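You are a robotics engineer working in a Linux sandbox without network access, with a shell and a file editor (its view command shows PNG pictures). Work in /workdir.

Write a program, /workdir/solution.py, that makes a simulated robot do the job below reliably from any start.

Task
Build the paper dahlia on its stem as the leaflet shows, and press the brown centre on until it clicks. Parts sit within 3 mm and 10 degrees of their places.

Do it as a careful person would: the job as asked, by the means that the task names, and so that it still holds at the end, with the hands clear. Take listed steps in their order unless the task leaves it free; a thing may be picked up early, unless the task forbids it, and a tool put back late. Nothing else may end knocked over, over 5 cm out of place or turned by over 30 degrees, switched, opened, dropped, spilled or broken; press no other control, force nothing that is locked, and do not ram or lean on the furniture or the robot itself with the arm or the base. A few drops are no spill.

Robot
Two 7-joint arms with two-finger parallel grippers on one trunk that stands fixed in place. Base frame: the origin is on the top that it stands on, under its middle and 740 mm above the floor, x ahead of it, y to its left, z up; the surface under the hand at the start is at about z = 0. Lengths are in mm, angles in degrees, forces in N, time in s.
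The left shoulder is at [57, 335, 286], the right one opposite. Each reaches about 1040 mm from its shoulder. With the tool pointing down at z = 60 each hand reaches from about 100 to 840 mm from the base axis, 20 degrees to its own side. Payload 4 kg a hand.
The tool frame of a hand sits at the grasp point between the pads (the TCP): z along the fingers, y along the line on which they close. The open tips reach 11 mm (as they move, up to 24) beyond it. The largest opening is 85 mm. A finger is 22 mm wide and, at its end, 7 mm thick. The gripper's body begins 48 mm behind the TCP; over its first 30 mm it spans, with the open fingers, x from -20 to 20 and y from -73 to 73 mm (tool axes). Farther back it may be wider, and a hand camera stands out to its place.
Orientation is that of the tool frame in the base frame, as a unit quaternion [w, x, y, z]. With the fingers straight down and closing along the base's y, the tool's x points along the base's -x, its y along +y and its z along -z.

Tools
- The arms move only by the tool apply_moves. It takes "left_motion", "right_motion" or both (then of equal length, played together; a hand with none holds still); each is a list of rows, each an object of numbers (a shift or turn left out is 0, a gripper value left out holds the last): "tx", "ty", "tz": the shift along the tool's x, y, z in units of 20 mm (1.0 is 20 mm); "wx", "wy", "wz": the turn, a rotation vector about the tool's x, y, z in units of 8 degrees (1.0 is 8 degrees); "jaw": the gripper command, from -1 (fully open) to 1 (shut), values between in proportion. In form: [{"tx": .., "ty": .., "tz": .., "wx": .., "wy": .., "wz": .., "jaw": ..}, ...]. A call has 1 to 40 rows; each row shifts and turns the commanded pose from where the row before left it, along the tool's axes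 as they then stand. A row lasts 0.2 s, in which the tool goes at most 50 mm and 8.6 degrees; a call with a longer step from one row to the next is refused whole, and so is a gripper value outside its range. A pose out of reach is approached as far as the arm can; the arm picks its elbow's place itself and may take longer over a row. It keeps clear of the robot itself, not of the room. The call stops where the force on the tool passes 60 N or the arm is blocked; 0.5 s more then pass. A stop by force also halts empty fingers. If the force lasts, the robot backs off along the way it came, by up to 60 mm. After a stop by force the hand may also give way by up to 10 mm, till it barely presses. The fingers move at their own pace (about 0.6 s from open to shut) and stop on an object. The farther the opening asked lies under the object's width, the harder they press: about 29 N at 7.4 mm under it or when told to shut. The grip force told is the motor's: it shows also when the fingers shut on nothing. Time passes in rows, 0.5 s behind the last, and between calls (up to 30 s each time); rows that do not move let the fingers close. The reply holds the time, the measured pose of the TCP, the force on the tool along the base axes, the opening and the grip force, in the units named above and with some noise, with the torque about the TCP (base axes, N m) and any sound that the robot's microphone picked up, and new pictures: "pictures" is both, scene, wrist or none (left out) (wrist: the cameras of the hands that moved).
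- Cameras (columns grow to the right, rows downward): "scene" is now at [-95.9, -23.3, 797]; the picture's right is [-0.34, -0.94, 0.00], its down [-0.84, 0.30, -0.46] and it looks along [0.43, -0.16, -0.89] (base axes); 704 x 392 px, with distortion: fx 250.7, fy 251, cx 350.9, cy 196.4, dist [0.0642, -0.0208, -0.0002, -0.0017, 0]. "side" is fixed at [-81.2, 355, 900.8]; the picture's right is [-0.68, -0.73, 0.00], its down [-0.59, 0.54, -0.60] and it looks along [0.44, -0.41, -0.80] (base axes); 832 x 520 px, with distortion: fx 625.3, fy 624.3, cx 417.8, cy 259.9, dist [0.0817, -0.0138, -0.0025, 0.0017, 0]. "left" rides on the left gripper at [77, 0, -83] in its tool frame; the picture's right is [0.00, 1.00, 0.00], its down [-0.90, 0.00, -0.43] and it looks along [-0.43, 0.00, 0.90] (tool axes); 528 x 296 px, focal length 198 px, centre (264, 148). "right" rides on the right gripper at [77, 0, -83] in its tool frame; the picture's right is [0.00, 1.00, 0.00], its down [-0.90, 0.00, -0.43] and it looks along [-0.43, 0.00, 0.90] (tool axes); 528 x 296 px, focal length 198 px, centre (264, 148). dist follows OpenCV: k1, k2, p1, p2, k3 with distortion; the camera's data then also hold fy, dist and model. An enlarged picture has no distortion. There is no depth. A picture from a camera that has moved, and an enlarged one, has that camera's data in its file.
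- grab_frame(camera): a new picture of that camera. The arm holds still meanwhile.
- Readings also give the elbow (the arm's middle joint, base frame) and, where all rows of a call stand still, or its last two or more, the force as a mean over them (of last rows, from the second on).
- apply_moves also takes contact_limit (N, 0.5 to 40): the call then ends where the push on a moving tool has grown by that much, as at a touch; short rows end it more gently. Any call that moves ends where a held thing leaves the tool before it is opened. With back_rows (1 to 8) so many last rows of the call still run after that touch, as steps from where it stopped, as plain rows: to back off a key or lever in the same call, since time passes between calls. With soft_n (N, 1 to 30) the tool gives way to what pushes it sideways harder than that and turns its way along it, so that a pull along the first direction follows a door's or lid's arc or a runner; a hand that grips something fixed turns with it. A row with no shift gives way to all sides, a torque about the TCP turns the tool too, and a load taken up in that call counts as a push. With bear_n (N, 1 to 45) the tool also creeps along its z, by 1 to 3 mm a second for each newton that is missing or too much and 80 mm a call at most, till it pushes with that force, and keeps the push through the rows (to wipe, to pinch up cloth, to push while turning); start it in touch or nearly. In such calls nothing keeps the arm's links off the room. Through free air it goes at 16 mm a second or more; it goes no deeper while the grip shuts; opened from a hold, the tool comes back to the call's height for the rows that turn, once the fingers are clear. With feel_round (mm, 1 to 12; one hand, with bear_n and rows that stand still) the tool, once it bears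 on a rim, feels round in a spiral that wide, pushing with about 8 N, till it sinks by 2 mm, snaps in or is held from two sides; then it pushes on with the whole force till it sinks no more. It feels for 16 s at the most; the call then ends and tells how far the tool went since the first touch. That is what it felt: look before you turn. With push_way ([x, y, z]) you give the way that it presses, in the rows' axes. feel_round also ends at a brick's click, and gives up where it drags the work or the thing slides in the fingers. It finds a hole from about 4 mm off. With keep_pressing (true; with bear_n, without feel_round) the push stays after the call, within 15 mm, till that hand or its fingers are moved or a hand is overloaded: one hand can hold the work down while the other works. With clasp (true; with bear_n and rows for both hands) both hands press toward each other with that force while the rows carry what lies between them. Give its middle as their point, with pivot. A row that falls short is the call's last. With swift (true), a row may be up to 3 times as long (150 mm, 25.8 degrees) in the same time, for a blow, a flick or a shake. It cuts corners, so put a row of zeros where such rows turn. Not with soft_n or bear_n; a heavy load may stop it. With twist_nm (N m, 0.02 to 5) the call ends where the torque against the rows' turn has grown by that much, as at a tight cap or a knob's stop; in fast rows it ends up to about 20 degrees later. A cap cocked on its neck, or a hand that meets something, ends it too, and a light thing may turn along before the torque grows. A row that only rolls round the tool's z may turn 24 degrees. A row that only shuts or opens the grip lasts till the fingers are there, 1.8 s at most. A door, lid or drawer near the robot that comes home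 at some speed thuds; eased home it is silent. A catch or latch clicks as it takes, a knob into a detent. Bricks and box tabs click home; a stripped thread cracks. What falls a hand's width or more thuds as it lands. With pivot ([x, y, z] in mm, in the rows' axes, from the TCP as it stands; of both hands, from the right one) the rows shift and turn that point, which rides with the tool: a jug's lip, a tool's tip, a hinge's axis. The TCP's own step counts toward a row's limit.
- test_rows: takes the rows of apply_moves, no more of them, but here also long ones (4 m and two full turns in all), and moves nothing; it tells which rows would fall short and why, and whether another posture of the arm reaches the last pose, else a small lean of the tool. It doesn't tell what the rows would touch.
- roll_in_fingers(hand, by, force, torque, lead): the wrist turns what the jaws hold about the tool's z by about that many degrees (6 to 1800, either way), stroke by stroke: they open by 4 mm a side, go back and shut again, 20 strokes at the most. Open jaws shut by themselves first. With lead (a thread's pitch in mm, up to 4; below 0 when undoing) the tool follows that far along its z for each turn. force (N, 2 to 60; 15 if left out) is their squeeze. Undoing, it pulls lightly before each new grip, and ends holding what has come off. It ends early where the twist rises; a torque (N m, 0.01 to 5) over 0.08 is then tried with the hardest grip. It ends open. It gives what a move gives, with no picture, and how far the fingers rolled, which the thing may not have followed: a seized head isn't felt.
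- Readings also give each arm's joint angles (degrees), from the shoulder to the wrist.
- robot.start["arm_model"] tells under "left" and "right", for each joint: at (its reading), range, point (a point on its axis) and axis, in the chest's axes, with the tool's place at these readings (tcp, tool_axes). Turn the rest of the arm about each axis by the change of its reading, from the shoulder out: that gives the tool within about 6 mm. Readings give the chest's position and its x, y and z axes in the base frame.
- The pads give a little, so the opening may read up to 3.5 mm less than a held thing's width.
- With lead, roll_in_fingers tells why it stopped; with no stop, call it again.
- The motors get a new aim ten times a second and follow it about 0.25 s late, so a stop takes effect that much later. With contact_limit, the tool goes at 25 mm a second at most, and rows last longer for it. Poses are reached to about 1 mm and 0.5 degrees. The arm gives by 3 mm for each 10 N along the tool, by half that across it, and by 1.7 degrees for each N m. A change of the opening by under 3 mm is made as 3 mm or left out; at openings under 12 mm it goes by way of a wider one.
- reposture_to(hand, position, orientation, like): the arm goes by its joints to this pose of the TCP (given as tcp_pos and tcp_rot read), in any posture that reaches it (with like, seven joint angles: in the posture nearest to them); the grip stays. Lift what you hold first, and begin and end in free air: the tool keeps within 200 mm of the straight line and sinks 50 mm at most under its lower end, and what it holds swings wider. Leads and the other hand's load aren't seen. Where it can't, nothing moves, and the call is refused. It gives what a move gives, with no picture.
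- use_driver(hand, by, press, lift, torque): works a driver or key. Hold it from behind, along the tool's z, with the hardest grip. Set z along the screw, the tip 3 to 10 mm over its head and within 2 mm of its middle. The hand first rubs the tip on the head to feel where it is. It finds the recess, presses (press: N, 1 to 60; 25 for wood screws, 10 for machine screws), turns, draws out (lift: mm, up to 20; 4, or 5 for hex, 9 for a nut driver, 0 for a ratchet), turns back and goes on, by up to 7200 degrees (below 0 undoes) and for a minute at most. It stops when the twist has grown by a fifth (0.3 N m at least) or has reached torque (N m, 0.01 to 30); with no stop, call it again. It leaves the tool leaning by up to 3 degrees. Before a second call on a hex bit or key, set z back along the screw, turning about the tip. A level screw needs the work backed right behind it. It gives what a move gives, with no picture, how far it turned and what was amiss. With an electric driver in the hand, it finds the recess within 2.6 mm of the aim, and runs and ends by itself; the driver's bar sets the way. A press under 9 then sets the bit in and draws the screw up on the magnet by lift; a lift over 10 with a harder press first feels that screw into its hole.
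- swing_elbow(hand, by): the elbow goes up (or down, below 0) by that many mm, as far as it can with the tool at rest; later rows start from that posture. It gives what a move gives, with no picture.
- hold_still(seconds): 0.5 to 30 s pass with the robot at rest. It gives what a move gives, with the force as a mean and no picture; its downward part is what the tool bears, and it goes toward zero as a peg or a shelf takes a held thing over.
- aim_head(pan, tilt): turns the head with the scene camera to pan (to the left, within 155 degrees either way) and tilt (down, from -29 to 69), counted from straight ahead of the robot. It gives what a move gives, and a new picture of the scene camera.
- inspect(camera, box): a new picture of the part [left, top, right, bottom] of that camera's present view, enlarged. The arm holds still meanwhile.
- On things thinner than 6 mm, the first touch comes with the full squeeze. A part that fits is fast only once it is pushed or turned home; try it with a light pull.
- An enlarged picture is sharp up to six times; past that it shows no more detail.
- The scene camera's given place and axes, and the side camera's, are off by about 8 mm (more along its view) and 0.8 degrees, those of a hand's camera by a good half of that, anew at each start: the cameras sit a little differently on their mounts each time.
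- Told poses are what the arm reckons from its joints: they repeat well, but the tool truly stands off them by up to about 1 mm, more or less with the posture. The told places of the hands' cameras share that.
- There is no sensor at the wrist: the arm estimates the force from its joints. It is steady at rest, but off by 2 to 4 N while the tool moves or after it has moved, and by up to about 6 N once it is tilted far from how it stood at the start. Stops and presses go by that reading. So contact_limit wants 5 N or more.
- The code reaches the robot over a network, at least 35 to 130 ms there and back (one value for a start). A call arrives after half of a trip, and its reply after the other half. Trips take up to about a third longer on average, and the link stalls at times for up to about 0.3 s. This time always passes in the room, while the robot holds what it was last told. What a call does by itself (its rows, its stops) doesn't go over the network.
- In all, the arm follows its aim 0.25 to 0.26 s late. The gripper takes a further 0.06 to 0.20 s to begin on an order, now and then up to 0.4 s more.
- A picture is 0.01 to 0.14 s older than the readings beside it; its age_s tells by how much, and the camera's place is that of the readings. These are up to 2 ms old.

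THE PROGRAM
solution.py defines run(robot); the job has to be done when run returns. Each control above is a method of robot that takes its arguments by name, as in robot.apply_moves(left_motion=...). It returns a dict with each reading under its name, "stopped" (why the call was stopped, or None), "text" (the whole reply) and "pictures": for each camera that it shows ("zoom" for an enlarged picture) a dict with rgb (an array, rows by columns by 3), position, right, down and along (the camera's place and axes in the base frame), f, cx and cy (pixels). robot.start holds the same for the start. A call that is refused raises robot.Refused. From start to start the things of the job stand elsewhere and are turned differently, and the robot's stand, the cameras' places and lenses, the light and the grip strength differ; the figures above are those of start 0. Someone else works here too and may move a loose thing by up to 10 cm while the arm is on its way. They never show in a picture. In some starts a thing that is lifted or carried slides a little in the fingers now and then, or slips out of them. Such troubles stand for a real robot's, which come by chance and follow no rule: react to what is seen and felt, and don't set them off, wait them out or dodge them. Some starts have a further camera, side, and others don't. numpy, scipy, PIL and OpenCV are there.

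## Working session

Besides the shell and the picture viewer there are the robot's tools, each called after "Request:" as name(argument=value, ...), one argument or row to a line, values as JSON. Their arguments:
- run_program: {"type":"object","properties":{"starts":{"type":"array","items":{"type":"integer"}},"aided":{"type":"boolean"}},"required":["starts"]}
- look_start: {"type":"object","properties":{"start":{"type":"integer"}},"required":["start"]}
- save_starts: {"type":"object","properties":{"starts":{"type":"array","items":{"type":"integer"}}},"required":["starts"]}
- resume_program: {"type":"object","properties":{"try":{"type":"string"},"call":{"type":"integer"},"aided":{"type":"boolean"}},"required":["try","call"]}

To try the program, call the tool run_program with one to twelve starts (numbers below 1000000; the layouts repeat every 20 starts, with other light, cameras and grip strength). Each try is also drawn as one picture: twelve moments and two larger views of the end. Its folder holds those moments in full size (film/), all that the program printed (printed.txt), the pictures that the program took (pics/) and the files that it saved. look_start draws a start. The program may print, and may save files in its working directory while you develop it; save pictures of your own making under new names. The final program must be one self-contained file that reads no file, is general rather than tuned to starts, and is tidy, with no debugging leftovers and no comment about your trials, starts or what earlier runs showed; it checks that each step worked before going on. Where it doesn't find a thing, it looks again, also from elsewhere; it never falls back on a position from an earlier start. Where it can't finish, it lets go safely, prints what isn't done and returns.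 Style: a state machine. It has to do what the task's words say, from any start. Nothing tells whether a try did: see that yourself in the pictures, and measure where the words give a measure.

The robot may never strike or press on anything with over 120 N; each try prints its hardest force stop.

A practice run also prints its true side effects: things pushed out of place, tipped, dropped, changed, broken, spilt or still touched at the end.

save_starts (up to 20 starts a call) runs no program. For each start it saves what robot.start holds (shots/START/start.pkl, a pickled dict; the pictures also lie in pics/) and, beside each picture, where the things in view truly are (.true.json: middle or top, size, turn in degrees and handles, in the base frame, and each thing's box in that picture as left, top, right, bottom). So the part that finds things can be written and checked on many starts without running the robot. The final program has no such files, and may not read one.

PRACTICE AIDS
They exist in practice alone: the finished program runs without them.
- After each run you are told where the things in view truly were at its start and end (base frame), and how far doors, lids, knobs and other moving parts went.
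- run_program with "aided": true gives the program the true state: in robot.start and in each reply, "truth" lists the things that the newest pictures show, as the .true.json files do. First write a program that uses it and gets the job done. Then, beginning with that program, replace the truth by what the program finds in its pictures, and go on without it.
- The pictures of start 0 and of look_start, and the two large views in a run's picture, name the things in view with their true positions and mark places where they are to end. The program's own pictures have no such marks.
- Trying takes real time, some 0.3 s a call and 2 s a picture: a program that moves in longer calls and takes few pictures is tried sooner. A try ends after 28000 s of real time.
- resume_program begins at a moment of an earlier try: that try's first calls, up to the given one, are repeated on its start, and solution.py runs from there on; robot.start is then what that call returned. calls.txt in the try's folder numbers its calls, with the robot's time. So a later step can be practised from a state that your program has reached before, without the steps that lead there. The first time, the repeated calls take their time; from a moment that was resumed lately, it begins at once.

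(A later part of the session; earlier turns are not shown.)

```bash
cd /workdir && cat src/c_room.py
```

```text
# ---------------------------------------------------------------------------------------------
# The table
# ---------------------------------------------------------------------------------------------

class Setback(Exception):
    """A step has not worked."""


class FellShort(Setback):
    """An arm has not got to where it was sent."""


class TopView:
    """A view redrawn as a map of the table."""

    PITCH = 2.0
    GRID = np.stack(np.meshgrid(np.arange(40, 700, PITCH), np.arange(-640, 640, PITCH), MAT_TOP,
                                indexing='ij'), -1)[:, :, 0]

    def __init__(self, view):
        pixels = view.project(self.GRID)
        self.shown = view.shows(pixels)
        self.hsv = cv2.cvtColor(sample(view.image, pixels) / 255, cv2.COLOR_RGB2HSV)
        self.whiteness = self.hsv[..., 2] * (1 - self.hsv[..., 1])

    def patches(self, mask, gap, speck):
        """The points of each patch, largest first, with gaps closed and specks removed."""
        mask = (mask & self.shown).astype(np.uint8)
        mask = cv2.morphologyEx(mask, cv2.MORPH_CLOSE, disc(gap / self.PITCH))
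        mask = cv2.morphologyEx(mask, cv2.MORPH_OPEN, disc(speck / self.PITCH))
        count, labels = cv2.connectedComponents(mask)
        return sorted((self.GRID[labels == k] for k in range(1, count)), key=len, reverse=True)

    def whiteness_near(self, point):
        return np.percentile(self.whiteness[norm(self.GRID - point) < 55], 85)

    def sightings(self, part):
        """The places where this part may lie, the likeliest first."""
        def oddness(patch):
            return abs(np.log(len(patch) * self.PITCH ** 2 / (2.8 * part.radius ** 2)))

        patches = self.patches(coloured(self.hsv, part.colour), gap=0.4 * part.radius, speck=10)
        likely = sorted((patch for patch in patches if oddness(patch) < 1.6), key=oddness)
        return [patch.mean(0) + part.middle for patch in likely]


class Room:
    """Where the mat, the stand, the leaflet and the parts are."""

    ROBOT_POSTS = (((57, 335), 50, 0, 335), ((57, -335), 50, 0, 335), ((0, 0), 60, 0, 800))

    def __init__(self, view):
        top = TopView(view)
        self.mat, self.mat_reach = self.find_mat(top)
        self.stand = self.find_stand(top, view)
        self.leaflet, self.leaflet_reach = self.find_leaflet(top)
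        self.built, self.loose = [], {}

    @staticmethod
    def find_mat(top):
        patches = top.patches(coloured(top.hsv, MAT_GREEN), gap=20, speck=30)
        if not patches:
            raise Setback('the mat is not in sight')
        pieces = np.vstack([patch for patch in patches if len(patch) > len(patches[0]) / 10])
        middle, sides, angle = cv2.minAreaRect(pieces[:, :2].astype(np.float32))
        to_the_right = wrap(angle + 90 * (sides[1] > sides[0]) + 90, 180) - 90
        return Pose([*middle, MAT_TOP]).spun(to_the_right), np.sort(sides)[::-1] / 2

    def find_stand(self, top, view):
        """The stand is the green thing over a pale foot. It stands square on the mat."""
        greens = [patch.mean(0) for patch in top.patches(coloured(top.hsv, LEAF_GREEN), 30, 10)]
        greens = [point for point in greens if self.mat_margin(point) > 0]
        leaves = max(greens, key=top.whiteness_near, default=None)
        if leaves is None or top.whiteness_near(leaves) < 1.3 * np.median(top.whiteness):
            raise Setback('the stand is not in sight')
        ray = leaves - view.camera.at
        under = leaves + ray * [1, 1, 0] * LEAVES[:, 2].mean() / ray[2]
        return scan_edges(view, stand_edges, Pose(under, self.mat.axes), 30, 2)

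    def find_leaflet(self, top):
        """The pose of the middle of the leaflet's lower edge, and half its width."""
        level = (top.whiteness_near(self.stand.at) + np.median(top.whiteness)) / 2
        paper = (top.whiteness > level) & (top.hsv[..., 1] < 0.3)
        behind_stand = top.GRID[..., 0] > self.stand.at[0] + 100
        patches = top.patches(paper & behind_stand, gap=30, speck=20)
        if not patches:
            raise Setback('the leaflet is not in sight')
        sheet = patches[0]
        sides = sheet[sheet[:, 0] < sheet[:, 0].min() + 40, 1]
        lanes = np.unique(sides)[10:-10]
        fronts = np.array([sheet[sheet[:, 1] == lane, 0].min() for lane in lanes])
        half, centre = len(lanes) // 2, (sides.min() + sides.max()) / 2
        slope = np.median((fronts[-half:] - fronts[:half]) / (lanes[-half:] - lanes[:half]))
        middle = [np.median(fronts - slope * (lanes - centre)), centre, 0]
        return Pose(middle).spun(-np.degrees(np.arctan(slope))), np.ptp(sides) / 2

    def move_stand_to(self, place):
        """Corrects the map by the stand's place as the hand cameras have measured it."""
        shift = place - self.stand.at
        self.stand = self.stand.shifted(shift)
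        self.mat = self.mat.shifted(shift)
        self.leaflet = self.leaflet.shifted(shift)

    def mat_margin(self, point):
        return (self.mat_reach - np.abs(self.mat.inverse()(point)[:2])).min()

    def seat(self, part):
        return self.stand.shifted(UP * (COLLAR_TOP + HUB_HEIGHT * LEAFLET_ORDER.index(part)))

    def flower_radius(self):
        return max([norm(LEAVES[:, :2]).max()] + [part.radius for part in self.built])

    def leaflet_body(self):
        reach = self.leaflet_reach + 10
        corners = product((-reach, reach), (0, LEAFLET_HEIGHT + 10))
        return self.leaflet([(LEAFLET_SLOPE * height, side, height) for side, height in corners])

    def flower_bodies(self):
        stem = solid(((COLLAR_RADIUS, 0), (COLLAR_RADIUS, COLLAR_TOP), (5, PIN_TOP)))
        parts = [self.seat(part)(1.08 * part.points) for part in self.built]
        return [self.stand(stem), self.stand(LEAVES)] + parts

    def posts(self):
        """Upright cylinders (axis, radius, foot, top) round the robot's trunk and the things."""
        axis, floor = self.stand.at[:2], self.stand.at[2]
        yield from self.ROBOT_POSTS
        yield axis, 68, 0, floor + LEAVES[:, 2].max()
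        yield axis, COLLAR_RADIUS, 0, floor + PIN_TOP
        for part in self.built:
            yield axis, part.radius, self.seat(part).at[2], self.seat(part).at[2] + part.height
        for part, place in self.loose.items():
            yield place[:2], part.radius + 5, 0, MAT_TOP + part.height

    def clearance(self, centres, radii):
        """The least gap between these balls and the posts, the leaflet or the wall behind it."""
        gaps = []
        for axis, radius, foot, top in self.posts():
            aside = np.maximum(norm(centres[..., :2] - axis) - radius, 0)
            gaps.append(np.hypot(aside, centres[..., 2] - np.clip(centres[..., 2], foot, top)))
        x, y, z = np.moveaxis(self.leaflet.inverse()(centres), -1, 0)
        outside = [(LEAFLET_SLOPE * z - x) / np.hypot(1, LEAFLET_SLOPE),
                   np.abs(y) - self.leaflet_reach, z - LEAFLET_HEIGHT]
        gaps += [norm(np.maximum(np.stack(outside, -1), 0)), LEAFLET_SLOPE * LEAFLET_HEIGHT - x]
        return (np.min(gaps, 0) - radii).min(-1)

    def space(self, spot):
        """The radius that is free around a spot on the table."""
        return self.clearance(np.array([(*spot[:2], height) for height in (30, 120)]), 0)
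```

```bash
cd /workdir && cat src/e_job.py
```

```text
# ---------------------------------------------------------------------------------------------
# The job
# ---------------------------------------------------------------------------------------------

class State(Enum):
    SURVEY = auto()
    CALIBRATE = auto()
    FIND = auto()
    EXAMINE = auto()
    RECHECK = auto()
    GRASP = auto()
    LIFT = auto()
    DRAG = auto()
    SET_DOWN = auto()
    ALIGN = auto()
    THREAD = auto()
    SEAT = auto()
    VERIFY = auto()
    REGRIP = auto()
    TAKE_OFF = auto()
    PRESS = auto()
    UNWIND = auto()
    RECOVER = auto()
    DONE = auto()
    GIVEN_UP = auto()


MOST_SETBACKS = 16
MOST_STEPS_BACK = 6
FAIR_SHARE, GOOD_SHARE, SURE_SHARE = 0.55, 0.62, 0.8
MOST_SKEW = 14.0
MOST_LEAN, MOST_TIPPING_LEAN = 58.0, 103.0
MOST_MISTURN, MOST_DRIFT = 4.0, 7.5
WORKING_WINDING = 100.0
BACK_OFF, DRAG_LENGTH = 45.0, 80.0
HUB_SKEWS = range(-20, 21, 4)
OUTSIDE_SKEWS = (*HUB_SKEWS, *range(-45, -20, 5), *range(25, 90, 5), *range(90, 181, 15))
RESTING_COSTS = {0: 0, 10: 4, 20: 10, 28: 20, 90: 100, 70: 110, 105: 110, 122: 120}
TIPPING_COSTS = {62: 0, 70: 2, 78: 4, 85: 8, 92: 20, 99: 40}
TIPPING_HEIGHT = 340.0
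PRESSES = (25, 32, 40)
CALIBRATION_SHOTS = ((85, (0, 0, 40)), (45, (50, 0, 60)), (85, (0, 60, 60)), (85, (0, -60, 60)),
                     (130, (0, 0, 40)), (175, (50, 0, 100)), (225, (0, 0, 40)))
SEARCH_SHOTS = ((260, 420, 150), (300, 150, 240), (380, 170, 120), (200, 60, 60))


def grasp_of(part, spin, skew):
    """The hand's pose in the part's frame: spun about its axis and skewed about the closing line.

    Skewed fingers take a hub near their lower corner, which would else meet the petals too soon.
    """
    grip = part.grip
    pinch = Pose(UP * grip.pinch if skew <= 90 else part.middle)
    aside = np.clip(-0.5 * skew, -5.5, 5.5) if grip.on_hub else 0
    hand = Pose(axes=turn(0, 0, spin) @ turn(0, skew, 0))
    return pinch @ hand @ Pose((aside, 0, finger_length(grip.width) - grip.bite))


def rim_grasp_of(part, spin, skew):
    """The hand's pose in the frame of a ring that lies upside down, with its camera outward."""
    rim = part.rim
    tips = Pose(axes=turn(0, 0, spin + part.period / 2)) @ Pose((rim.out, 0, rim.pinch + rim.bite))
    hand = Pose(-UP * 11 * np.sin(np.radians(skew)), turn(0, 180 - skew, 0))
    return tips @ hand @ Pose(UP * finger_length(rim.width))


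def way_down(hand, direction):
    """From travel height to the hand's pose, the last stretch against this direction."""
    before = hand.shifted(BACK_OFF * direction)
    return before.raised_to(max(TRAVEL_HEIGHT, before.at[2])), before, hand


class Builder:
    """The state machine. Each state is a method that returns the next state.

    found is the pose in which the present part was last seen lying, held its pose in the hand.
    """

    def __init__(self, robot):
        self.robot = robot
        self.mishaps = (Setback, robot.Refused, ValueError, cv2.error)
        self.arms = [Arm(robot, 'left'), Arm(robot, 'right')]
        self.room = None
        self.calibrated = False
        self.scene_shift = np.zeros(3)
        self.todo = list(LEAFLET_ORDER)
        self.setbacks = 0
        self.misses = 0
        self.steps_back = 0
        self.leads = iter(())
        self.chosen = []
        self.shunned = []
        self.found = None
        self.held = None

    @property
    def part(self):
        return self.todo[0]

    @property
    def grip(self):
        return self.part.rim if self.part.rim and self.found.tilt > 130 else self.part.grip

    @property
    def holding(self):
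        return self.held is not None and self.arm.holds(self.grip)

    @property
    def covers_calyx(self):
        """Whether the largest ring has been found lying on the calyx or leaning against it."""
        return self.part is LARGEST and self.found.at[2] > COLLAR_TOP / 2

    @property
    def least_share(self):
        """How much of a model's edge has to fit. After some setbacks a poorer view has to do."""
        return GOOD_SHARE if self.setbacks < 3 else FAIR_SHARE

    def run(self):
        state = State.SURVEY
        while state not in (State.DONE, State.GIVEN_UP):
            try:
                state = getattr(self, state.name.lower())()
            except self.mishaps as setback:
                print(f'{self.part.name}, {state.name.lower()}: {setback}')
                self.setbacks += 1
                self.shunned += self.chosen[-1:]
                stuck = isinstance(setback, FellShort) and state is not State.UNWIND
                state = State.UNWIND if stuck else State.RECOVER
            if self.setbacks > MOST_SETBACKS:
                state = State.GIVEN_UP
        self.withdraw()
        if state is State.DONE:
            print('The dahlia is built and its centre has clicked on.')
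        else:
            print('Not done: ' + ', '.join(part.name for part in self.todo))

    # States ------------------------------------------------------------------------------------

    def survey(self):
        self.room = Room(self.look_from_head())
        return State.CALIBRATE

    def calibrate(self):
        """Each hand looks at the stem from several sides, for its place and the camera's mount."""
        rough, places = self.room.stand, []
        for arm in self.arms:
            self.use(arm)
            arm.mount = np.zeros(6)
            arm.travel(arm.wound(rough(UP * (PIN_TOP + 150)), 85))
            views = [arm.look(rough(UP * 95), 110)]
            rough = scan_edges(views[0], stand_edges, rough, 50, 2)
            for winding, shift in CALIBRATION_SHOTS:
                arm.go(arm.wound(rough(UP * PIN_TOP), winding) @ Pose(shift))
                views.append(arm.look(rough(UP * (PIN_TOP - 25)), 35))
            arm.mount, rough, share = calibrate(views, rough)
            if share < 0.45:
                raise Setback('the views of the stem do not agree')
            places.append(rough.at)
        if norm(places[0] - places[1]) > 6:
            raise Setback('the hands do not agree on the place of the stem')
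        middle = np.mean(places, 0)
        for arm, place in zip(self.arms, places):
            arm.bias = place - middle
        self.scene_shift = middle - self.room.stand.at
        self.room.move_stand_to(middle)
        self.calibrated = True
        return State.FIND

    def find(self):
        top = TopView(self.look_from_head(self.fixtures()))
        others = {part: top.sightings(part) for part in self.todo[1:]}
        self.room.loose = {part: places[0] for part, places in others.items() if places}
        self.leads = self.search(top)
        return State.EXAMINE

    def examine(self):
        """Measures the part from two sides at the next place where it may be."""
        lead = next(self.leads, None)
        if lead is None:
            raise Setback('it is nowhere in sight')
        views = self.look_twice(lead, self.part.radius + 25)
        seated = self.seated_poses(self.part) if lead[2] > COLLAR_TOP else []
        self.found, share = locate(self.part, views, lead, seated)
        if share < self.least_share:
            return State.EXAMINE
        if self.on_stem(self.found):
            return State.VERIFY
        calyx_in_doubt = self.part is LARGEST and self.setbacks
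        return State.RECHECK if calyx_in_doubt and not self.covers_calyx else State.GRASP

    def recheck(self):
        """Sees whether a mishap has turned the calyx, before the largest ring hides it for good."""
        pose, share = self.see_on_stem(CALYX)
        turned = share > GOOD_SHARE and abs(self.misturn(CALYX, pose)) > MOST_MISTURN
        return self.step_back() if turned and self.steps_back < MOST_STEPS_BACK else State.GRASP

    def grasp(self):
        """Hovers over the part, sees it once more, and feels its way down onto it."""
        way = self.choose(self.rim_options() if self.grip.out else self.grasp_options())
        if not way:
            return State.DRAG
        arm, part, grasp = self.arm, self.part, self.found.inverse() @ way[-1]
        arm.set_opening(self.grip.opened)
        arm.go(*way[:-1])

        view = arm.look(self.found(part.middle), part.radius + 12)
        guesses = [self.found.shifted([x, y, 0]) for x, y in product((-3, 0, 3), repeat=2)]
        pose, share = match(part, [view], guesses)
        if share < self.least_share:
            raise Setback('it has moved')

        hand = self.spun_like(pose, self.found) @ grasp
        arm.settle(hand.shifted(BACK_OFF * hand.axis))
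        if arm.feel(hand.shifted(8 * hand.axis).at - arm.pose.at) > 3:
            raise Setback('something is in the way of the fingers')
        self.close_on(pose, hand)
        return State.LIFT

    def lift(self):
        """Takes the part up, drawing it out first if it lies under the flower or its leaves."""
        arm = self.arm
        way = [arm.pose.shifted(UP * 55)]
        outward = (self.found.at - self.room.stand.at) * [1, 1, 0]
        overhang = self.room.flower_radius() + self.part.radius + 12 - norm(outward)
        if overhang > 0 and self.found.at[2] < COLLAR_TOP:
            raised, shift = arm.pose.shifted(UP * 20), UP * 10 + overhang * unit(outward)
            ends = [raised.shifted(turn(0, 0, veer) @ shift) for veer in (0, 35, -35, 60, -60)]
            way = [raised, next((end for end in ends if arm.reaches(raised, end)), ends[0])]
        arm.go(*way, step=12)
        arm.rise(step=30)
        self.measure_held()
        ready = self.well_held(MOST_SKEW) and not self.covers_calyx
        return State.ALIGN if ready else State.SET_DOWN

    def drag(self):
        """Draws a part that cannot be grasped into the open, with the shut fingertips."""
        self.setbacks += 1
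        way = self.choose(self.drag_options())
        if not way:
            raise Setback('no hand can get at it')
        arm, (*approach, start, end) = self.arm, way
        arm.set_opening(0)
        arm.go(*approach)
        arm.feel(start.at - arm.pose.at, limit=5)
        arm.feel(end.at - start.at, limit=8)
        arm.go(arm.pose.shifted(BACK_OFF * arm.pose.axis), step=8)
        return State.FIND

    def set_down(self):
        """Puts a badly held part on a free spot of the mat, from where it can be taken straight."""
        self.setbacks += 1
        way = self.choose(self.set_down_options())
        if not way:
            self.arm.travel(self.arm.home, step=25)
            raise Setback('there is no place to put it down')
        self.arm.go(*way[:-1], step=25)
        self.arm.feel(way[-1].at - UP - self.arm.pose.at, limit=5)
        self.room.loose[self.part] = (self.arm.pose @ self.held).at
        self.let_go(self.grip.opened)
        self.arm.go(*way[-3::-1], step=25)
        return State.FIND

    def align(self):
        """Brings the hole over the pin's tip, with the petals pointing as the leaflet shows."""
        arm = self.arm
        sidestep = turn(0, 0, 120 * self.misses) @ [1.5 * (self.misses > 1), 0, 0]
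        over = self.room.stand(UP * (PIN_TOP + 10)) + arm.bias + sidestep
        hand = self.hand_for(over, arm.wound(over, WORKING_WINDING))
        above = hand.raised_to(max(TRAVEL_HEIGHT, hand.at[2] + 20))
        if not arm.reaches(above, hand.shifted(self.room.seat(self.part).at - over)):
            arm.unwind()
        arm.travel(above, step=30)
        for _ in range(6):
            arm.settle(self.hand_for(over, arm.pose))
            pose = self.measure_held()
            if not self.well_held(MOST_SKEW + 6):
                return State.SET_DOWN
            centred = norm((pose.at - over)[:2]) < 0.7
            if centred and pose.tilt < 2 and abs(self.misturn(self.part, pose)) < 2:
                return State.THREAD
        raise Setback('it does not come to rest over the pin')

    def thread(self):
        arm, seat = self.arm, self.room.seat(self.part)
        left = arm.feel(UP * (seat.at[2] + 4 - (arm.pose @ self.held).at[2]), limit=8)
        self.check_held()
        if left > 4:
            self.misses += 1
            raise Setback('it does not slide down the pin')
        return State.SEAT

    def seat(self):
        """Turns the part true just above its seat, lowers it and lets go."""
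        arm, seat = self.arm, self.room.seat(self.part)
        for _ in range(3):
            self.found = self.measure_held()
            misturn = self.misturn(self.part, self.found)
            if abs(misturn) < 1.5:
                break
            arm.go(arm.pose.turned(-UP * misturn, self.found.at), step=2)
        arm.feel(UP * (seat.at[2] - 0.5 - self.found.at[2]))
        self.let_go(self.grip.width + 4)
        return State.VERIFY

    def verify(self):
        """Sees from above that the part sits at its height and points the right way."""
        part = self.part
        self.found, share = self.see_on_stem(part, self.found)
        if share < self.least_share or not self.on_stem(self.found):
            raise Setback('it is not on the stem')
        too_high = self.found.at[2] > self.room.seat(part).at[2] + (2.5 if part.is_ring else 5)
        if too_high or abs(self.misturn(part, self.found)) > MOST_MISTURN:
            return State.REGRIP
        if self.steps_back < MOST_STEPS_BACK and not self.heard_click() and self.drifted_rings():
            return State.TAKE_OFF
        if part is CENTRE and not self.heard_click():
            return State.PRESS
        self.room.built.append(self.todo.pop(0))
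        self.setbacks, self.misses, self.shunned = 0, 0, []
        return State.FIND if self.todo else State.DONE

    def regrip(self):
        """Takes hold again of a part that sits too high on the stem or is turned wrongly."""
        self.setbacks += 1
        self.grip_on_stem()
        return State.THREAD

    def take_off(self):
        """Puts the topmost part back on the mat, to get at a ring under it."""
        self.grip_on_stem()
        self.arm.go(self.arm.pose.raised_to(TRAVEL_HEIGHT), step=4)
        self.measure_held()
        self.set_down()
        return self.step_back()

    def press(self):
        """Presses on the top of the centre with the shut fingertips until it clicks."""
        arm = self.arm
        arm.set_opening(0)
        arm.settle(Pose(self.found(UP * (CENTRE.height + finger_length(0) + 8)), arm.pose.axes))
        arm.feel(-11 * UP)
        for force in PRESSES:
            if not self.heard_click():
                arm.play([{'tz': 0.0}] * 6, bear_n=force)
        arm.go(arm.pose.shifted(UP * BACK_OFF), step=10)
        if not self.heard_click():
            raise Setback('it has not clicked')
        return State.VERIFY

    def unwind(self):
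        """Frees an arm that has run into its own limits."""
        self.arm.unwind()
        return State.RECOVER

    def recover(self):
        """Gets the hand clear and picks the job up where it stands."""
        arm = self.arm
        if self.holding:
            arm.rise(step=8)
            worth_trying = self.setbacks % 4 and self.well_held(MOST_SKEW + 6)
< truncated lines 363-397 >
....project(np.array([330, 0, 0])), whole.focal * [0.85, 0.45]
        picture = white_balanced(enlarge(self.robot, 'scene', middle, half, whole.size))
        return View(picture, np.append(self.scene_shift @ whole.camera.axes, np.zeros(3)), hidden)

    def look_twice(self, lead, radius):
        """Views of a place from two sides, or none if no hand gets there."""
        hands, views = self.choose(self.viewpoints(lead)), []
        on_flower = lead[2] > COLLAR_TOP
        for hand in hands:
            self.arm.set_opening(WIDE_OPEN)
            self.arm.travel(hand)
            view = self.arm.look(lead, radius, self.lookalikes() if on_flower else self.fixtures())
            if on_flower and self.part is CENTRE:
                view.keep_dark(CENTRE.colour, 10 * view.scale(lead))
            views.append(view)
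        return views

    def fixtures(self):
        """The bodies that no loose part on the table can be seen through."""
        return [self.room.leaflet_body(), *self.room.flower_bodies()]

    def lookalikes(self):
        """The bodies that share a colour with the part."""
        leaves = [self.room.stand(LEAVES)] if self.part is CALYX else []
        return [self.room.leaflet_body(), *leaves]

    def search(self, top):
        """Yields places to examine: as seen from the head, the flower, as seen from the hands."""
        yield from top.sightings(self.part)[:3]
        flower = self.room.seat(self.part)(UP * 10)
        views = self.look_twice(flower, self.room.flower_radius() + 25)
        middle = colour_middle(self.part, views, flower)
        if middle is not None and norm(middle - flower) < 120:
            yield middle
        yield flower
        for arm, (x, y, winding) in product(self.arms, SEARCH_SHOTS):
            self.use(arm).travel(arm.wound((x, y * arm.sign, 320), winding))
            arm.set_opening(WIDE_OPEN)
            yield from TopView(arm.look(hidden=self.fixtures())).sightings(self.part)[:2]

    def see_on_stem(self, part, *guesses):
        arm, seat = self.arm, self.room.seat(part)
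        arm.travel(arm.wound(seat.at + UP * 150, WORKING_WINDING))
        arm.set_opening(WIDE_OPEN)
        view = arm.look(seat(part.middle), part.radius + 15)
        return match(part, [view], [*guesses, *self.seated_poses(part)])

    def seated_poses(self, part):
        """The part on its seat, in all the ways that it may be turned."""
        seat = self.room.seat(part).shifted(self.arm.bias)
        return [seat.spun(spin) for spin in np.arange(0, part.period if part.is_ring else 1, 6)]

    def measure_held(self):
        """Sees how the part sits in the fingers, and returns its pose."""
        arm = self.arm
        pose, share = self.match_held(self.held)
        if share < self.least_share:
            pose, _ = locate(self.part, [arm.look()], arm.pose.at)
            pose, share = self.match_held(arm.pose.inverse() @ pose)
        if share < self.least_share or norm(pose.at - arm.pose.at) > 60 + self.grip.out:
            raise Setback('it is not in the fingers as it should be')
        self.held = arm.pose.inverse() @ pose
        return pose

    def match_held(self, held):
        """Matches the part near this pose in the hand, allowing for a slide between the pads."""
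        def guesses(slides, skews, spins):
            pinch = held(UP * self.grip.pinch)
            return [arm.pose @ held.turned([0, skew, 0], pinch).shifted([slide, 0, 0]).spun(spin)
                    for slide, skew, spin in product(slides, skews, spins if part.is_ring else [0])]

        arm, part = self.arm, self.part
        view = arm.look((arm.pose @ held)(part.middle), part.radius + 15)
        view.focal[0] *= 1 - self.grip.give
        self.check_held()
        fit = match(part, [view], guesses([0], (0, -6, 6), (0, -7, 7)))
        if fit[1] > SURE_SHARE:
            return fit
        wider = guesses((-4, 4), (0, -10, 10, -22, 22), np.arange(0, part.period, 10))
        return max(fit, match(part, [view], wider), key=lambda fit: fit[1])

    def drifted_rings(self):
        """The petal rings under the present part that have been turned out of true."""
        view = self.arm.look(self.room.seat(LARGE).at, LARGEST.radius + 10)
        part, pose, drifted = self.part, self.found, []
        for ring in self.room.built[:0:-1]:
            view.hide(part, pose)
            (seat, *turned), give = self.seated_poses(ring), (1.5, 1.5, 2, 2, 2, 4)
            true, other = match(ring, [view], [seat], give), match(ring, [view], turned, give)
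            part, (pose, share) = ring, other if other[1] > true[1] + 0.1 else true
            if share > GOOD_SHARE and abs(self.misturn(ring, pose)) > MOST_DRIFT:
                drifted.append(ring)
        return drifted

    def on_stem(self, pose):
        x, y, z = self.room.stand.inverse()(pose.at)
        return np.hypot(x, y) < 5 and COLLAR_TOP - 5 < z < PIN_TOP and pose.tilt < 15

    def misturn(self, part, pose):
        return wrap(pose.yaw - self.room.stand.yaw, part.period)

    def spun_like(self, pose, other):
        """The same pose of the part, spun about its axis to be as near to the other as can be."""
        spin = (pose.inverse() @ other).yaw
        return pose.spun(spin - wrap(spin, self.part.period))

    def heard_click(self):
        return any(word in arm.sounds for arm in self.arms for word in ('click', 'snap'))

    # Handling ----------------------------------------------------------------------------------

    def use(self, arm):
        if arm is not self.arm:
            self.arm.park()
            self.arm = arm
        return arm

    def grip_on_stem(self):
        arm, part = self.arm, self.part
        upright = Pose(self.found.at).spun(self.found.yaw)
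        hand = self.spun_like(upright, arm.pose) @ grasp_of(part, 0, 0)
        arm.set_opening(part.grip.width + 5)
        arm.settle(hand.raised_to(self.room.stand.at[2] + PIN_TOP + BACK_OFF + 15))
        if arm.feel(hand.shifted(8 * UP).at - arm.pose.at) > 3:
            raise Setback('something is in the way of the fingers')
        self.close_on(self.found, hand)

    def close_on(self, pose, hand):
        """Feels the last few mm down to the hand's pose, and grips the part that lies at pose."""
        arm, grip = self.arm, self.grip
        arm.settle(hand.shifted(8 * hand.axis))
        if arm.feel(-8 * hand.axis, limit=5) > grip.bite + min(self.setbacks / 4, 1):
            raise Setback('the fingers do not get deep enough')
        arm.close(grip)
        if not arm.holds(grip):
            arm.set_opening(grip.width + 4)
            raise Setback('the fingers have not closed on it')
        self.held = arm.pose.inverse() @ pose

    def check_held(self):
        if not self.holding:
            raise Setback('it has left the fingers')

    def well_held(self, most_skew):
        grip = self.grip
        bite = self.held(UP * grip.pinch)[2] + finger_length(grip.width)
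        return self.held.tilt < most_skew and bite < grip.bite + 11

    def let_go(self, opening):
        arm = self.arm
        arm.set_opening(opening)
        self.held = None
        arm.go(arm.pose.shifted(BACK_OFF * arm.pose.axis), step=8)

    def hand_for(self, place, like):
        """The hand's pose that holds the part true at a place and is nearest in turn to like."""
        true = self.spun_like(Pose(place, self.room.stand.axes), like @ self.held)
        return true @ self.held.inverse()

    # Planning: each option is a cost, an arm and a way of hand poses ---------------------------

    def viewpoints(self, lead):
        """Pairs of poses over a place, best for a hand that can also get down there and sees past
        the flower. Where there is no room for an upright hand, it leans away from the nearer base.
        """
        base = min((arm.shoulder for arm in self.arms), key=lambda shoulder: norm(shoulder - lead))
        outward = unit((lead - base) * [1, 1, 0])
        for arm, winding, slope in product(self.arms, range(50, 240, 20), (0, 0.35)):
            axis = UP + slope * outward
            above = lead + max(TRAVEL_HEIGHT - lead[2], 110) * axis
            hands = [arm.wound(above, winding + more).turned(lean_to(axis), above)
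                     for more in (0, 80)]
            cameras = np.array([hand(HAND_CAMERA.at) for hand in hands])
            outlook = min(norm((cameras - self.room.stand.at)[:, :2]).min(), 220)
            cramped = np.clip(25 - arm.slack(Pose(lead + UP * 20)), 0, 30)
            yield 0.1 * (cramped - outlook) + 30 * slope, arm, hands

    def grasp_options(self):
        """Straight grasps are best. The stamens are taken with two long ones on each pad."""
        part, pose = self.part, self.found
        level_pinch = bearing(np.cross(UP, pose.axis) @ pose.axes) - 90 if pose.tilt > 3 else 0
        first, pitch = (0, part.period) if part is STAMENS else (level_pinch, 15)
        spins = first + np.arange(0, 360, pitch)
        floor = pose(part.points)[:, 2].min()
        fingers = np.vstack(finger_bodies(part.grip.width)[:2])
        for spin, skew in product(spins, HUB_SKEWS if part.grip.on_hub else OUTSIDE_SKEWS):
            hand = pose @ grasp_of(part, spin, skew)
            if hand.tilt < MOST_LEAN and hand(fingers)[:, 2].min() > floor - 2:
                for arm in self.arms:
                    yield abs(skew) + 10 * (abs(skew) > MOST_SKEW), arm, way_down(hand, hand.axis)

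    def rim_options(self):
        """The flat calyx is taken aslant, as it has to be turned farther than a cupped ring."""
        skew = 25 if self.part is CALYX else 0
        for spin, arm in product(np.arange(0, 359, self.part.period), self.arms):
            hand = self.found @ rim_grasp_of(self.part, spin, skew)
            if hand.tilt < MOST_LEAN:
                yield 0, arm, way_down(hand, hand.axis)

    def drag_options(self):
        """The fingertips go down behind the part's core and draw it to where there is most room."""
        core = self.found(UP * HUB_HEIGHT / 2)
        outward = unit((core - self.room.stand.at) * [1, 1, 0])
        for pull in circle(1, 0, 12):
            cost = self.crowding(core + DRAG_LENGTH * pull) + self.crowding(core + 30 * pull)
            tips = core - (self.part.grip.width / 2 + 12) * pull
            for arm, slope, spin in product(self.arms, (0, 0.25, 0.5), range(0, 360, 30)):
                tips_up = Pose(tips, turn(*lean_to(UP + slope * outward))).spun(spin)
                hand = tips_up @ Pose(UP * finger_length(0))
                way = *way_down(hand, hand.axis), hand.shifted(DRAG_LENGTH * pull)
                yield cost + 5 * slope, arm, way

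    def set_down_options(self):
        """Best so that the part comes to rest upright, else on its side, else however it hangs.

        A ring that is held by its rim is swung over and stood on edge, so that it tips upright.
        """
        part, room, held, tipping = self.part, self.room, self.held, self.grip.out > 0
        costs, most = (TIPPING_COSTS, MOST_TIPPING_LEAN) if tipping else (RESTING_COSTS, MOST_LEAN)
        skew = wrap(np.degrees(np.arctan2(-held.axis[0], held.axis[2])) - 90) + 90
        leans = {skew - np.copysign(tilt, skew): cost for tilt, cost in costs.items()}
        leans = {0: 200, **{lean: cost for lean, cost in leans.items() if abs(lean) < most}}
        fingers = np.vstack(finger_bodies(self.grip.width)[:2])
        for x, y in product(range(-300, 301, 50), range(-100, 101, 50)):
            spot = room.mat((x, y, 0))
            if room.space(spot) < part.radius + 15 or room.mat_margin(spot) < 30:
                continue
            cost = self.crowding(spot) + 0.02 * norm((spot - self.arm.pose.at)[:2])
            for lean, spin in product(leans, range(0, 360, 20)):
                hand = Pose(axes=turn(0, 0, spin) @ turn(0, lean, 0))
                points = (hand @ held)(part.points)
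                under = [*points[:, :2].mean(0), min(points[:, 2].min(), hand(fingers)[:, 2].min())]
                hand = hand.shifted(spot - under)
                way = way_down(hand, UP)
                if tipping:
                    hand = hand.shifted(-0.8 * part.radius * unit(hand.axis * [1, 1, 0]))
                    swung = hand.raised_to(TIPPING_HEIGHT)
                    way = Pose(swung.at).spun(swung.yaw), swung, *way_down(hand, UP)[1:]
                yield cost + leans[lean], self.arm, way

    def crowding(self, spot):
        """What it costs that a spot on the table is near things, the mat's edge or a shoulder."""
        room, radius = self.room, self.part.radius
        slack = max(arm.slack(Pose(spot).raised_to(40)) for arm in self.arms)
        return (0.1 * max(radius + 60 - room.space(spot), 0) + 0.3 * max(30 - slack, 0)
                + 0.1 * max(radius - room.mat_margin(spot), 0)
                + 0.3 * max(150 - norm((spot - room.stand.at)[:2]), 0))

    def awkwardness(self, arm, way):
        """What it costs that a way runs close to things or to the limits of the arm."""
        slack, winding = min(arm.slack(hand) for hand in way), arm.winding(way[-1])
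        elbow_goes_wide = way[-1].tilt > MOST_LEAN and abs(way[-1](WRIST)[1]) > 230
        if slack < 0 or not 40 < winding < 320 or elbow_goes_wide:
            return np.inf
        balls = np.array([hand(HAND_BALLS[:, :3]) for hand in way])
        centres = np.vstack([np.linspace(*ends, 5) for ends in zip(balls, balls[1:])])
        gap = min(self.room.clearance(centres, HAND_BALLS[:, 3]).min(),
                  (centres[..., 2] - HAND_BALLS[:, 3]).min() - MAT_TOP)
        if gap < 4:
            return np.inf
        failures = sum(way[-1].is_near(hand, 30, 20) for hand in self.shunned)
        from_other_arm = norm((way[-1](WRIST) - arm.shoulder * [1, -1, 1])[:2])
        return (6 * failures + 0.25 * max(30 - gap, 0) + 0.1 * max(25 - slack, 0)
                + 0.05 * max(260 - from_other_arm, 0) + 0.01 * abs(winding - 150)
                + 0.004 * norm(way[-1].at - arm.shoulder))

    def choose(self, options):
        """Takes the arm of the cheapest way that is clear and in reach, and returns that way."""
        queue = [(cost, index, False, arm, way) for index, (cost, arm, way) in enumerate(options)]
        heapq.heapify(queue)
        refused = []
        while queue and queue[0][0] < np.inf and len(refused) < 40:
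            cost, index, rated, arm, way = heapq.heappop(queue)
            wrist = way[-1](WRIST)
            if not rated:
                heapq.heappush(queue, (cost + self.awkwardness(arm, way), index, True, arm, way))
            elif not any(arm is other and norm(wrist - place) < 12 for other, place in refused):
                if self.use(arm).reaches(*way, *way[-2::-1]):
                    self.chosen = way
                    return way
                refused.append((arm, wrist))
        return []


def run(robot):
    Builder(robot).run()
```

```bash
cd /workdir && grep -v -e ELBOW -e '   choose' runs/048_start191/log.txt | head -150
```

```text
[survey] calyx #0 t=0 left
   mat at[360.1 -65.    9. ] lean[0. 0.] yaw -90.6 [368.4 149.4] stand [315.4 -68.2   9. ] leaflet at[537.9 -57.    0. ] lean[0. 0.] yaw -2.5 213.0
[calibrate] calyx #4 t=6.2 right
   mount [0.54, -5.98, 8.32, 0.39, 0.56, -0.11] stand [314.85, -75.43, 9.0] from [321.4 -76.2   9. ] share 0.87
   mount [1.2, -3.47, 1.31, 0.08, -0.56, 0.24] stand [315.5, -74.18, 9.0] from [318.8 -75.4   9. ] share 0.85
[find] calyx #55 t=60.3 right
   joints [[-51, 12, -32, 74, 6, 96, 131], [-46, 11, -25, 75, 5, 95, 132]]
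[examine] calyx #60 t=66.8 right
   d001 1.00 at[ 246.  -233.6    8.5] lean[-0.2 -0.2] yaw 108.8   TRUE c[246.0, -233.0, 14.0] yaw -11.0 tilt 0 z[9.0, 19.0]
[grasp] calyx #67 t=76.1 left
   d002 0.99 at[ 246.  -233.4    9.2] lean[0.2 0.6] yaw 109.0   TRUE c[246.0, -233.0, 14.0] yaw -11.0 tilt 0 z[9.0, 19.0]
   feel [ -0.4   0.5 -36.4] left 0.5 [ 246.  -232.9   45.7]
   feel [-0.1  0.  -8. ] left 0.1 [ 246.9 -233.5   37.5]
   closed asked 11.4 width 20.0 force 26.9
[lift] calyx #84 t=96.6 left
   d003 0.96 at[ 246.  -233.6  200.8] lean[-0.1  0.5] yaw 108.4 | rel at[  0.1  -0.1 -28.8] lean[-0.4 -0.1] yaw 29.2 w 20.0  TRUE c[246.0, -234.0, 206.0] yaw -12.0 tilt 0 z[201.0, 211.0]
[align] calyx #89 t=100.8 left
     #92 t=102.9 apply_moves stopped= heard=thud [256.6, -209.8, 229.6] [-1.5, -1.0, 0.4] w 24.0 []
DROP calyx at [ -58.6 -135.   220.6] r=143
calyx, align: dropped
[recover] calyx #94 t=105.1 left
[find] calyx #96 t=107.8 left
   joints [[-38, 10, -15, 75, 3, 95, 133], [-46, 11, -25, 75, 5, 95, 132]]
[examine] calyx #99 t=113.7 right
   d004 1.00 at[ 256.  -209.8    8.3] lean[-0.2 -0.1] yaw -15.1   TRUE c[256.0, -209.0, 14.0] yaw -15.0 tilt 0 z[9.0, 19.0]
[grasp] calyx #107 t=126.3 left
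   d005 0.98 at[ 255.8 -209.7    8.8] lean[0.3 0. ] yaw -15.1   TRUE c[256.0, -209.0, 14.0] yaw -15.0 tilt 0 z[9.0, 19.0]
   feel [  0.2  -0.1 -36.2] left 0.3 [ 256.3 -210.    45.1]
     #126 t=147.2 apply_moves stopped=stopped in row 5 (left hand): touch heard=None [255.8, -210.0, 37.9] [-0.9, -0.4, 0.9] w 24.8 []
   feel [-0.  0. -8.] left 1.5 [ 255.8 -210.    37.9]
     #127 t=148.3 apply_moves stopped=stopped in row 1 (left hand): the held thing left the tool heard=None [255.8, -209.9, 38.1] [-1.0, -0.7, 0.2] w 20.0 []
   closed asked 10.8 width 19.2 force 24.1
[lift] calyx #130 t=151.5 left
   d006 0.92 at[ 254.3 -209.   200.1] lean[-0.8 -0.3] yaw -14.6 | rel at[  0.4   0.6 -29.3] lean[0.1 1.5] yaw -119.5 w 19.2  TRUE c[255.0, -209.0, 206.0] yaw -15.0 tilt 1 z[200.0, 211.0]
[align] calyx #135 t=155.7 left
   d007 0.97 at[316.  -76.4 174. ] lean[ 0.3 -0. ] yaw -90.4 | rel at[  0.8  -0.6 -29.4] lean[0.4 1.4] yaw -119.3 w 19.2  TRUE c[315.0, -76.0, 180.0] yaw -91.0 tilt 0 z[174.0, 185.0]
   d008 0.94 at[314.7 -75.8 173.7] lean[-0.2 -0.1] yaw -90.8 | rel at[  0.6  -0.8 -29.6] lean[0.2 1.5] yaw -119.4 w 19.2  TRUE c[314.0, -76.0, 180.0] yaw -91.0 tilt 0 z[174.0, 185.0]
[thread] calyx #143 t=163.2 left
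   feel [ -0.   -0.  -75.7] left 0.1 [314.7 -75.  127.6]
[seat] calyx #144 t=171.7 left
   d009 0.86 at[316.2 -75.5  98.5] lean[-0.1  0. ] yaw -90.0 | rel at[  0.5  -0.9 -29.4] lean[0.4 1.5] yaw -118.5 w 19.2  TRUE c[316.0, -75.0, 104.0] yaw -90.0 tilt 0 z[99.0, 110.0]
   feel [-0. -0. -5.] left -0.1 [314.8 -74.9 122.8]
[verify] calyx #149 t=176.9 left
   d010 0.92 at[315.5 -75.5  93. ] lean[ 0.1 -0.6] yaw -89.6   TRUE c[315.0, -75.0, 99.0] yaw -90.0 tilt 0 z[94.0, 104.0]
[find] largest petal ring #157 t=182.7 left
   joints [[-38, 10, -16, 75, 3, 96, 133], [-46, 11, -25, 75, 5, 95, 132]]
[examine] largest petal ring #160 t=188.1 right
   d011 0.97 at[430.6 112.8   9. ] lean[-0.4 -0.5] yaw -121.2   TRUE c[427.0, 112.0, 16.0] yaw -173.0 tilt 0 z[9.0, 22.0]
[grasp] largest petal ring #167 t=197.5 right
   d012 0.97 at[429.7 111.6   9.1] lean[-0.2 -0.2] yaw -121.0   TRUE c[427.0, 112.0, 16.0] yaw -173.0 tilt 0 z[9.0, 22.0]
   feel [  0.2  -0.3 -36.9] left 0.9 [429.3 112.3  46. ]
     #179 t=218.3 apply_moves stopped=stopped in row 5 (left hand): touch heard=None [429.4, 111.8, 38.4] [0.4, 0.8, 1.2] w 24.8 []
   feel [ 0. -0. -8.] left 1.2 [429.4 111.8  38.4]
   closed asked 9.6 width 18.5 force 24.9
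[lift] largest petal ring #187 t=227.7 left
     #191 t=231.9 hold_still stopped= heard=thud [429.7, 112.1, 229.9] [-1.3, 0.8, 0.0] w 8.8 []
largest petal ring, lift: it has left the fingers
[recover] largest petal ring #192 t=231.9 left
[find] largest petal ring #194 t=234.6 left
   joints [[-26, 9, 0, 76, 0, 95, 137], [-35, 9, -10, 76, 2, 95, 135]]
[examine] largest petal ring #197 t=238.6 right
   d013 0.98 at[405.1  98.6   9.4] lean[-0.3 -0.3] yaw 2.5   TRUE c[403.0, 100.0, 16.0] yaw 105.0 tilt 0 z[9.0, 22.0]
[recheck] largest petal ring #204 t=248.5 right
   d014 0.91 at[315.9 -74.7  93.6] lean[-0.2  0.2] yaw -89.8   TRUE c[315.0, -75.0, 99.0] yaw -90.0 tilt 0 z[94.0, 104.0]
[grasp] largest petal ring #207 t=253.3 right
   d015 0.97 at[403.8  97.2   8.8] lean[-0.3 -0.1] yaw 2.7   TRUE c[403.0, 100.0, 16.0] yaw 105.0 tilt 0 z[9.0, 22.0]
   feel [  0.1  -0.  -36.6] left 0.9 [403.9  97.5  45.7]
   feel [ 0. -0. -8.] left 1.8 [404.   97.   38.6]
   closed asked 11.4 width 19.5 force 26.0
[lift] largest petal ring #221 t=274.0 left
   d016 0.98 at[403.1  98.1 199.7] lean[0.3 0. ] yaw 7.0 | rel at[  0.5   0.4 -29.2] lean[-0.  -0.3] yaw -85.8 w 19.2  TRUE c[403.0, 101.0, 206.0] yaw 110.0 tilt 0 z[199.0, 213.0]
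[align] largest petal ring #226 t=278.2 left
   d017 0.98 at[316.  -76.2 173.5] lean[-0.1 -0.1] yaw -39.1 | rel at[  0.4  -0.5 -29.4] lean[ 0.  -0.2] yaw -85.6 w 19.2  TRUE c[317.0, -73.0, 180.0] yaw 64.0 tilt 0 z[173.0, 187.0]
   d018 0.96 at[315.  -75.1 173.9] lean[0.4 0. ] yaw -39.1 | rel at[  0.6  -0.6 -29.5] lean[-0.  -0.2] yaw -85.5 w 19.2  TRUE c[316.0, -72.0, 180.0] yaw 64.0 tilt 1 z[173.0, 188.0]
[thread] largest petal ring #241 t=290.3 left
   feel [ -0.   -0.  -65.9] left -0.0 [314.1 -75.5 137.5]
[seat] largest petal ring #242 t=297.8 left
   d019 0.87 at[315.  -75.5 108.2] lean[0.4 0. ] yaw -36.3 | rel at[  0.6  -0.7 -29.3] lean[ 0.  -0.2] yaw -82.7 w 18.8  TRUE c[316.0, -72.0, 115.0] yaw 66.0 tilt 1 z[107.0, 122.0]
   d020 0.91 at[315.  -75.4 108.2] lean[0.5 0. ] yaw -39.1 | rel at[  0.7  -0.6 -29.3] lean[ 0.  -0.2] yaw -82.6 w 18.8  TRUE c[316.0, -73.0, 115.0] yaw 64.0 tilt 1 z[107.0, 122.0]
   feel [-0.  -0.  -4.7] left 0.6 [314.2 -75.8 133.4]
[verify] largest petal ring #250 t=305.1 left
   d021 0.92 at[314.8 -75.3 103.6] lean[-0.2  0.1] yaw -38.5   TRUE c[316.0, -72.0, 111.0] yaw 64.0 tilt 0 z[104.0, 117.0]
[find] large petal ring #258 t=310.7 left
   joints [[-27, 9, 0, 76, 0, 95, 137], [-25, 9, 2, 76, 0, 95, 137]]
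[examine] large petal ring #261 t=316.1 right
   d022 1.00 at[ 454.9 -246.2    9.3] lean[-0.2 -0.2] yaw 179.6   TRUE c[452.0, -247.0, 20.0] yaw 180.0 tilt 0 z[9.0, 31.0]
[grasp] large petal ring #268 t=324.5 right
   d023 1.00 at[ 454.8 -246.     9.6] lean[-0.1 -0.2] yaw 179.6   TRUE c[452.0, -247.0, 20.0] yaw 180.0 tilt 0 z[9.0, 31.0]
   feel [  0.1   0.2 -36.8] left 0.7 [ 454.2 -246.2   46.5]
     #279 t=341.4 apply_moves stopped=stopped in row 5 (right hand): touch heard=None [454.2, -245.5, 38.7] [1.0, 0.0, 4.2] w 24.8 []
   feel [ 0. -0. -8.] left 1.2 [ 454.2 -245.5   38.7]
   closed asked 11.4 width 20.0 force 26.4
[lift] large petal ring #281 t=343.8 right
   d024 0.97 at[ 453.9 -246.   200.8] lean[-0.3  0. ] yaw 179.7 | rel at[  0.1  -0.3 -29.5] lean[-0.  -0.1] yaw -44.8 w 20.0  TRUE c[451.0, -247.0, 212.0] yaw 180.0 tilt 0 z[200.0, 223.0]
[align] large petal ring #286 t=348.2 right
DROP large petal ring at [ 63.8 -78.9 220.7] r=100
large petal ring, align: dropped
[recover] large petal ring #291 t=354.0 right
[find] large petal ring #293 t=356.9 right
   unwind right [-4, 9, 29, 76, -5, 95, 142] -> [-24, 11, -43, 84, 7, 88, 133] 4.9s
   joints [[-27, 9, 0, 76, 0, 95, 137], [-48, 11, -28, 76, 5, 95, 132]]
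[examine] large petal ring #299 t=367.9 right
   d025 0.50 at[314.7 -73.8 104.1] lean[2.1 0.8] yaw -72.4   TRUE c[382.0, -140.0, 39.0] yaw -123.0 tilt 34 z[-23.0, 101.0]
[examine] large petal ring #314 t=386.4 right
   d026 0.40 at[314.8 -74.2 111.5] lean[-0.8  3.5] yaw -61.4   TRUE c[382.0, -140.0, 39.0] yaw -123.0 tilt 34 z[-23.0, 101.0]
[examine] large petal ring #321 t=396.7 right
   d027 0.97 at[ 377.9 -137.6   29.2] lean[ 0.1 34.2] yaw 128.8   TRUE c[382.0, -140.0, 39.0] yaw -123.0 tilt 34 z[-23.0, 101.0]
[grasp] large petal ring #336 t=425.4 right
   d028 1.00 at[ 378.6 -137.8   29.2] lean[ 0.3 34. ] yaw 128.8   TRUE c[382.0, -140.0, 39.0] yaw -123.0 tilt 34 z[-23.0, 101.0]
   feel [-20.6  -0.  -30.9] left -0.9 [ 398.1 -138.    58.7]
   feel [-4.5  0.  -6.6] left 0.1 [ 394.3 -137.8   53.1]
   closed asked 10.2 width 18.5 force 24.7
[lift] large petal ring #353 t=449.5 right
   d029 0.93 at[ 429.  -185.8  205.4] lean[ 0.6 33.6] yaw 128.6 | rel at[ -0.1  -1.  -28.7] lean[-0.2  0.4] yaw -35.8 w 18.5  TRUE c[433.0, -189.0, 215.0] yaw -123.0 tilt 34 z[154.0, 277.0]
[align] large petal ring #359 t=455.4 right
   d030 0.99 at[316.8 -73.4 173.7] lean[0.1 0.1] yaw -90.5 | rel at[ -0.3   0.8 -29.2] lean[-0.1  0.5] yaw -35.9 w 18.5  TRUE c[318.0, -73.0, 184.0] yaw 12.0 tilt 0 z[173.0, 196.0]
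   d031 0.96 at[314.9 -74.5 174.1] lean[-0.4  0. ] yaw -90.5 | rel at[ -0.2   0.9 -29.1] lean[-0.   0.4] yaw -35.8 w 18.5  TRUE c[317.0, -74.0, 185.0] yaw 13.0 tilt 1 z[173.0, 197.0]
[thread] large petal ring #376 t=472.8 right
   feel [ -0.   -0.  -56.1] left 1.2 [314.7 -75.1 148.3]
[seat] large petal ring #377 t=479.5 right
   d032 0.89 at[315.4 -74.9 119.1] lean[-0.4 -0. ] yaw -90.5 | rel at[ -0.2   0.8 -29.2] lean[0.  0.4] yaw -35.8 w 18.5  TRUE c[317.0, -75.0, 130.0] yaw 13.0 tilt 1 z[118.0, 142.0]
   feel [-0.  -0.  -5.6] left 0.7 [315.  -74.9 143.4]
[verify] large petal ring #382 t=485.0 right
   d033 0.90 at[315.6 -74.7 114.4] lean[-0.1  0.1] yaw -89.7   TRUE c[317.0, -75.0, 125.0] yaw 13.0 tilt 0 z[114.0, 136.0]
   d034 0.47 at[315.1 -74.2 103.2] lean[0.3 0.6] yaw -91.4   TRUE c[314.0, -72.0, 110.0] yaw 92.0 tilt 0 z[104.0, 117.0]
   d035 0.93 at[315.2 -74.2 103.8] lean[0.2 0.1] yaw -62.6   TRUE c[314.0, -72.0, 110.0] yaw 92.0 tilt 0 z[104.0, 117.0]
[take_off] large petal ring #390 t=490.3 right
   feel [  0.2   0.1 -73.1] left -1.3 [315.7 -74.5 149.3]
     #405 t=511.4 apply_moves stopped=stopped in row 5 (right hand): touch heard=None [315.3, -75.0, 143.6] [0.2, 0.2, 3.8] w 25.2 []
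   feel [-0. -0. -8.] left 1.8 [315.3 -75.  143.6]
   closed asked 10.8 width 19.5 force 26.4
   d036 0.96 at[315.9 -74.  199.8] lean[0.  0.2] yaw -89.1 | rel at[  0.4   0.6 -29.6] lean[-0.3  0. ] yaw -50.9 w 19.5  TRUE c[318.0, -74.0, 211.0] yaw 14.0 tilt 0 z[200.0, 222.0]
[set_down] large petal ring #412 t=522.3 right
   feel [ -0.6   1.2 -46.1] left 0.9 [ 357.1 -270.3   38.6]
[verify] largest petal ring #418 t=537.2 right
   d037 0.90 at[315.4 -74.1 104.3] lean[-0.2  0.1] yaw -62.7   TRUE c[315.0, -72.0, 111.0] yaw 92.0 tilt 0 z[104.0, 117.0]
[regrip] largest petal ring #422 t=542.6 right
   feel [  0.5   0.6 -83.5] left -0.6 [314.8 -74.3 139.7]
   feel [-0. -0. -8.] left 0.0 [315.6 -74.1 132.8]
   closed asked 10.2 width 18.5 force 23.8
[thread] largest petal ring #444 t=570.8 right
   feel [0.  0.  3.7] left 0.7 [315.3 -74.1 135.8]
[seat] largest petal ring #445 t=571.8 right
   d038 0.82 at[315.8 -74.4 107.4] lean[-0.5  0.1] yaw -60.1 | rel at[  0.5   0.4 -28.3] lean[-0.2 -0.4] yaw 3.0 w 18.5  TRUE c[315.0, -72.0, 113.0] yaw 94.0 tilt 0 z[106.0, 121.0]
   d039 0.82 at[315.8 -74.  108.2] lean[-0.3 -0.2] yaw -38.9 | rel at[  0.8   0.7 -28.3] lean[-0.2 -0.3] yaw 3.0 w 18.5  TRUE c[314.0, -72.0, 114.0] yaw 116.0 tilt 1 z[107.0, 122.0]
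     #451 t=577.0 apply_moves stopped=stopped in row 3 (right hand): touch heard=None [314.8, -74.4, 132.8] [-0.8, -2.1, 2.9] w 18.5 []
   feel [-0.  -0.  -4.7] left 1.0 [314.8 -74.4 132.8]
[verify] largest petal ring #453 t=579.8 right
   d040 0.88 at[315.8 -74.3 104.1] lean[-0.2  0.1] yaw -38.9   TRUE c[314.0, -72.0, 111.0] yaw 115.0 tilt 0 z[104.0, 117.0]
[find] large petal ring #461 t=586.1 right
```

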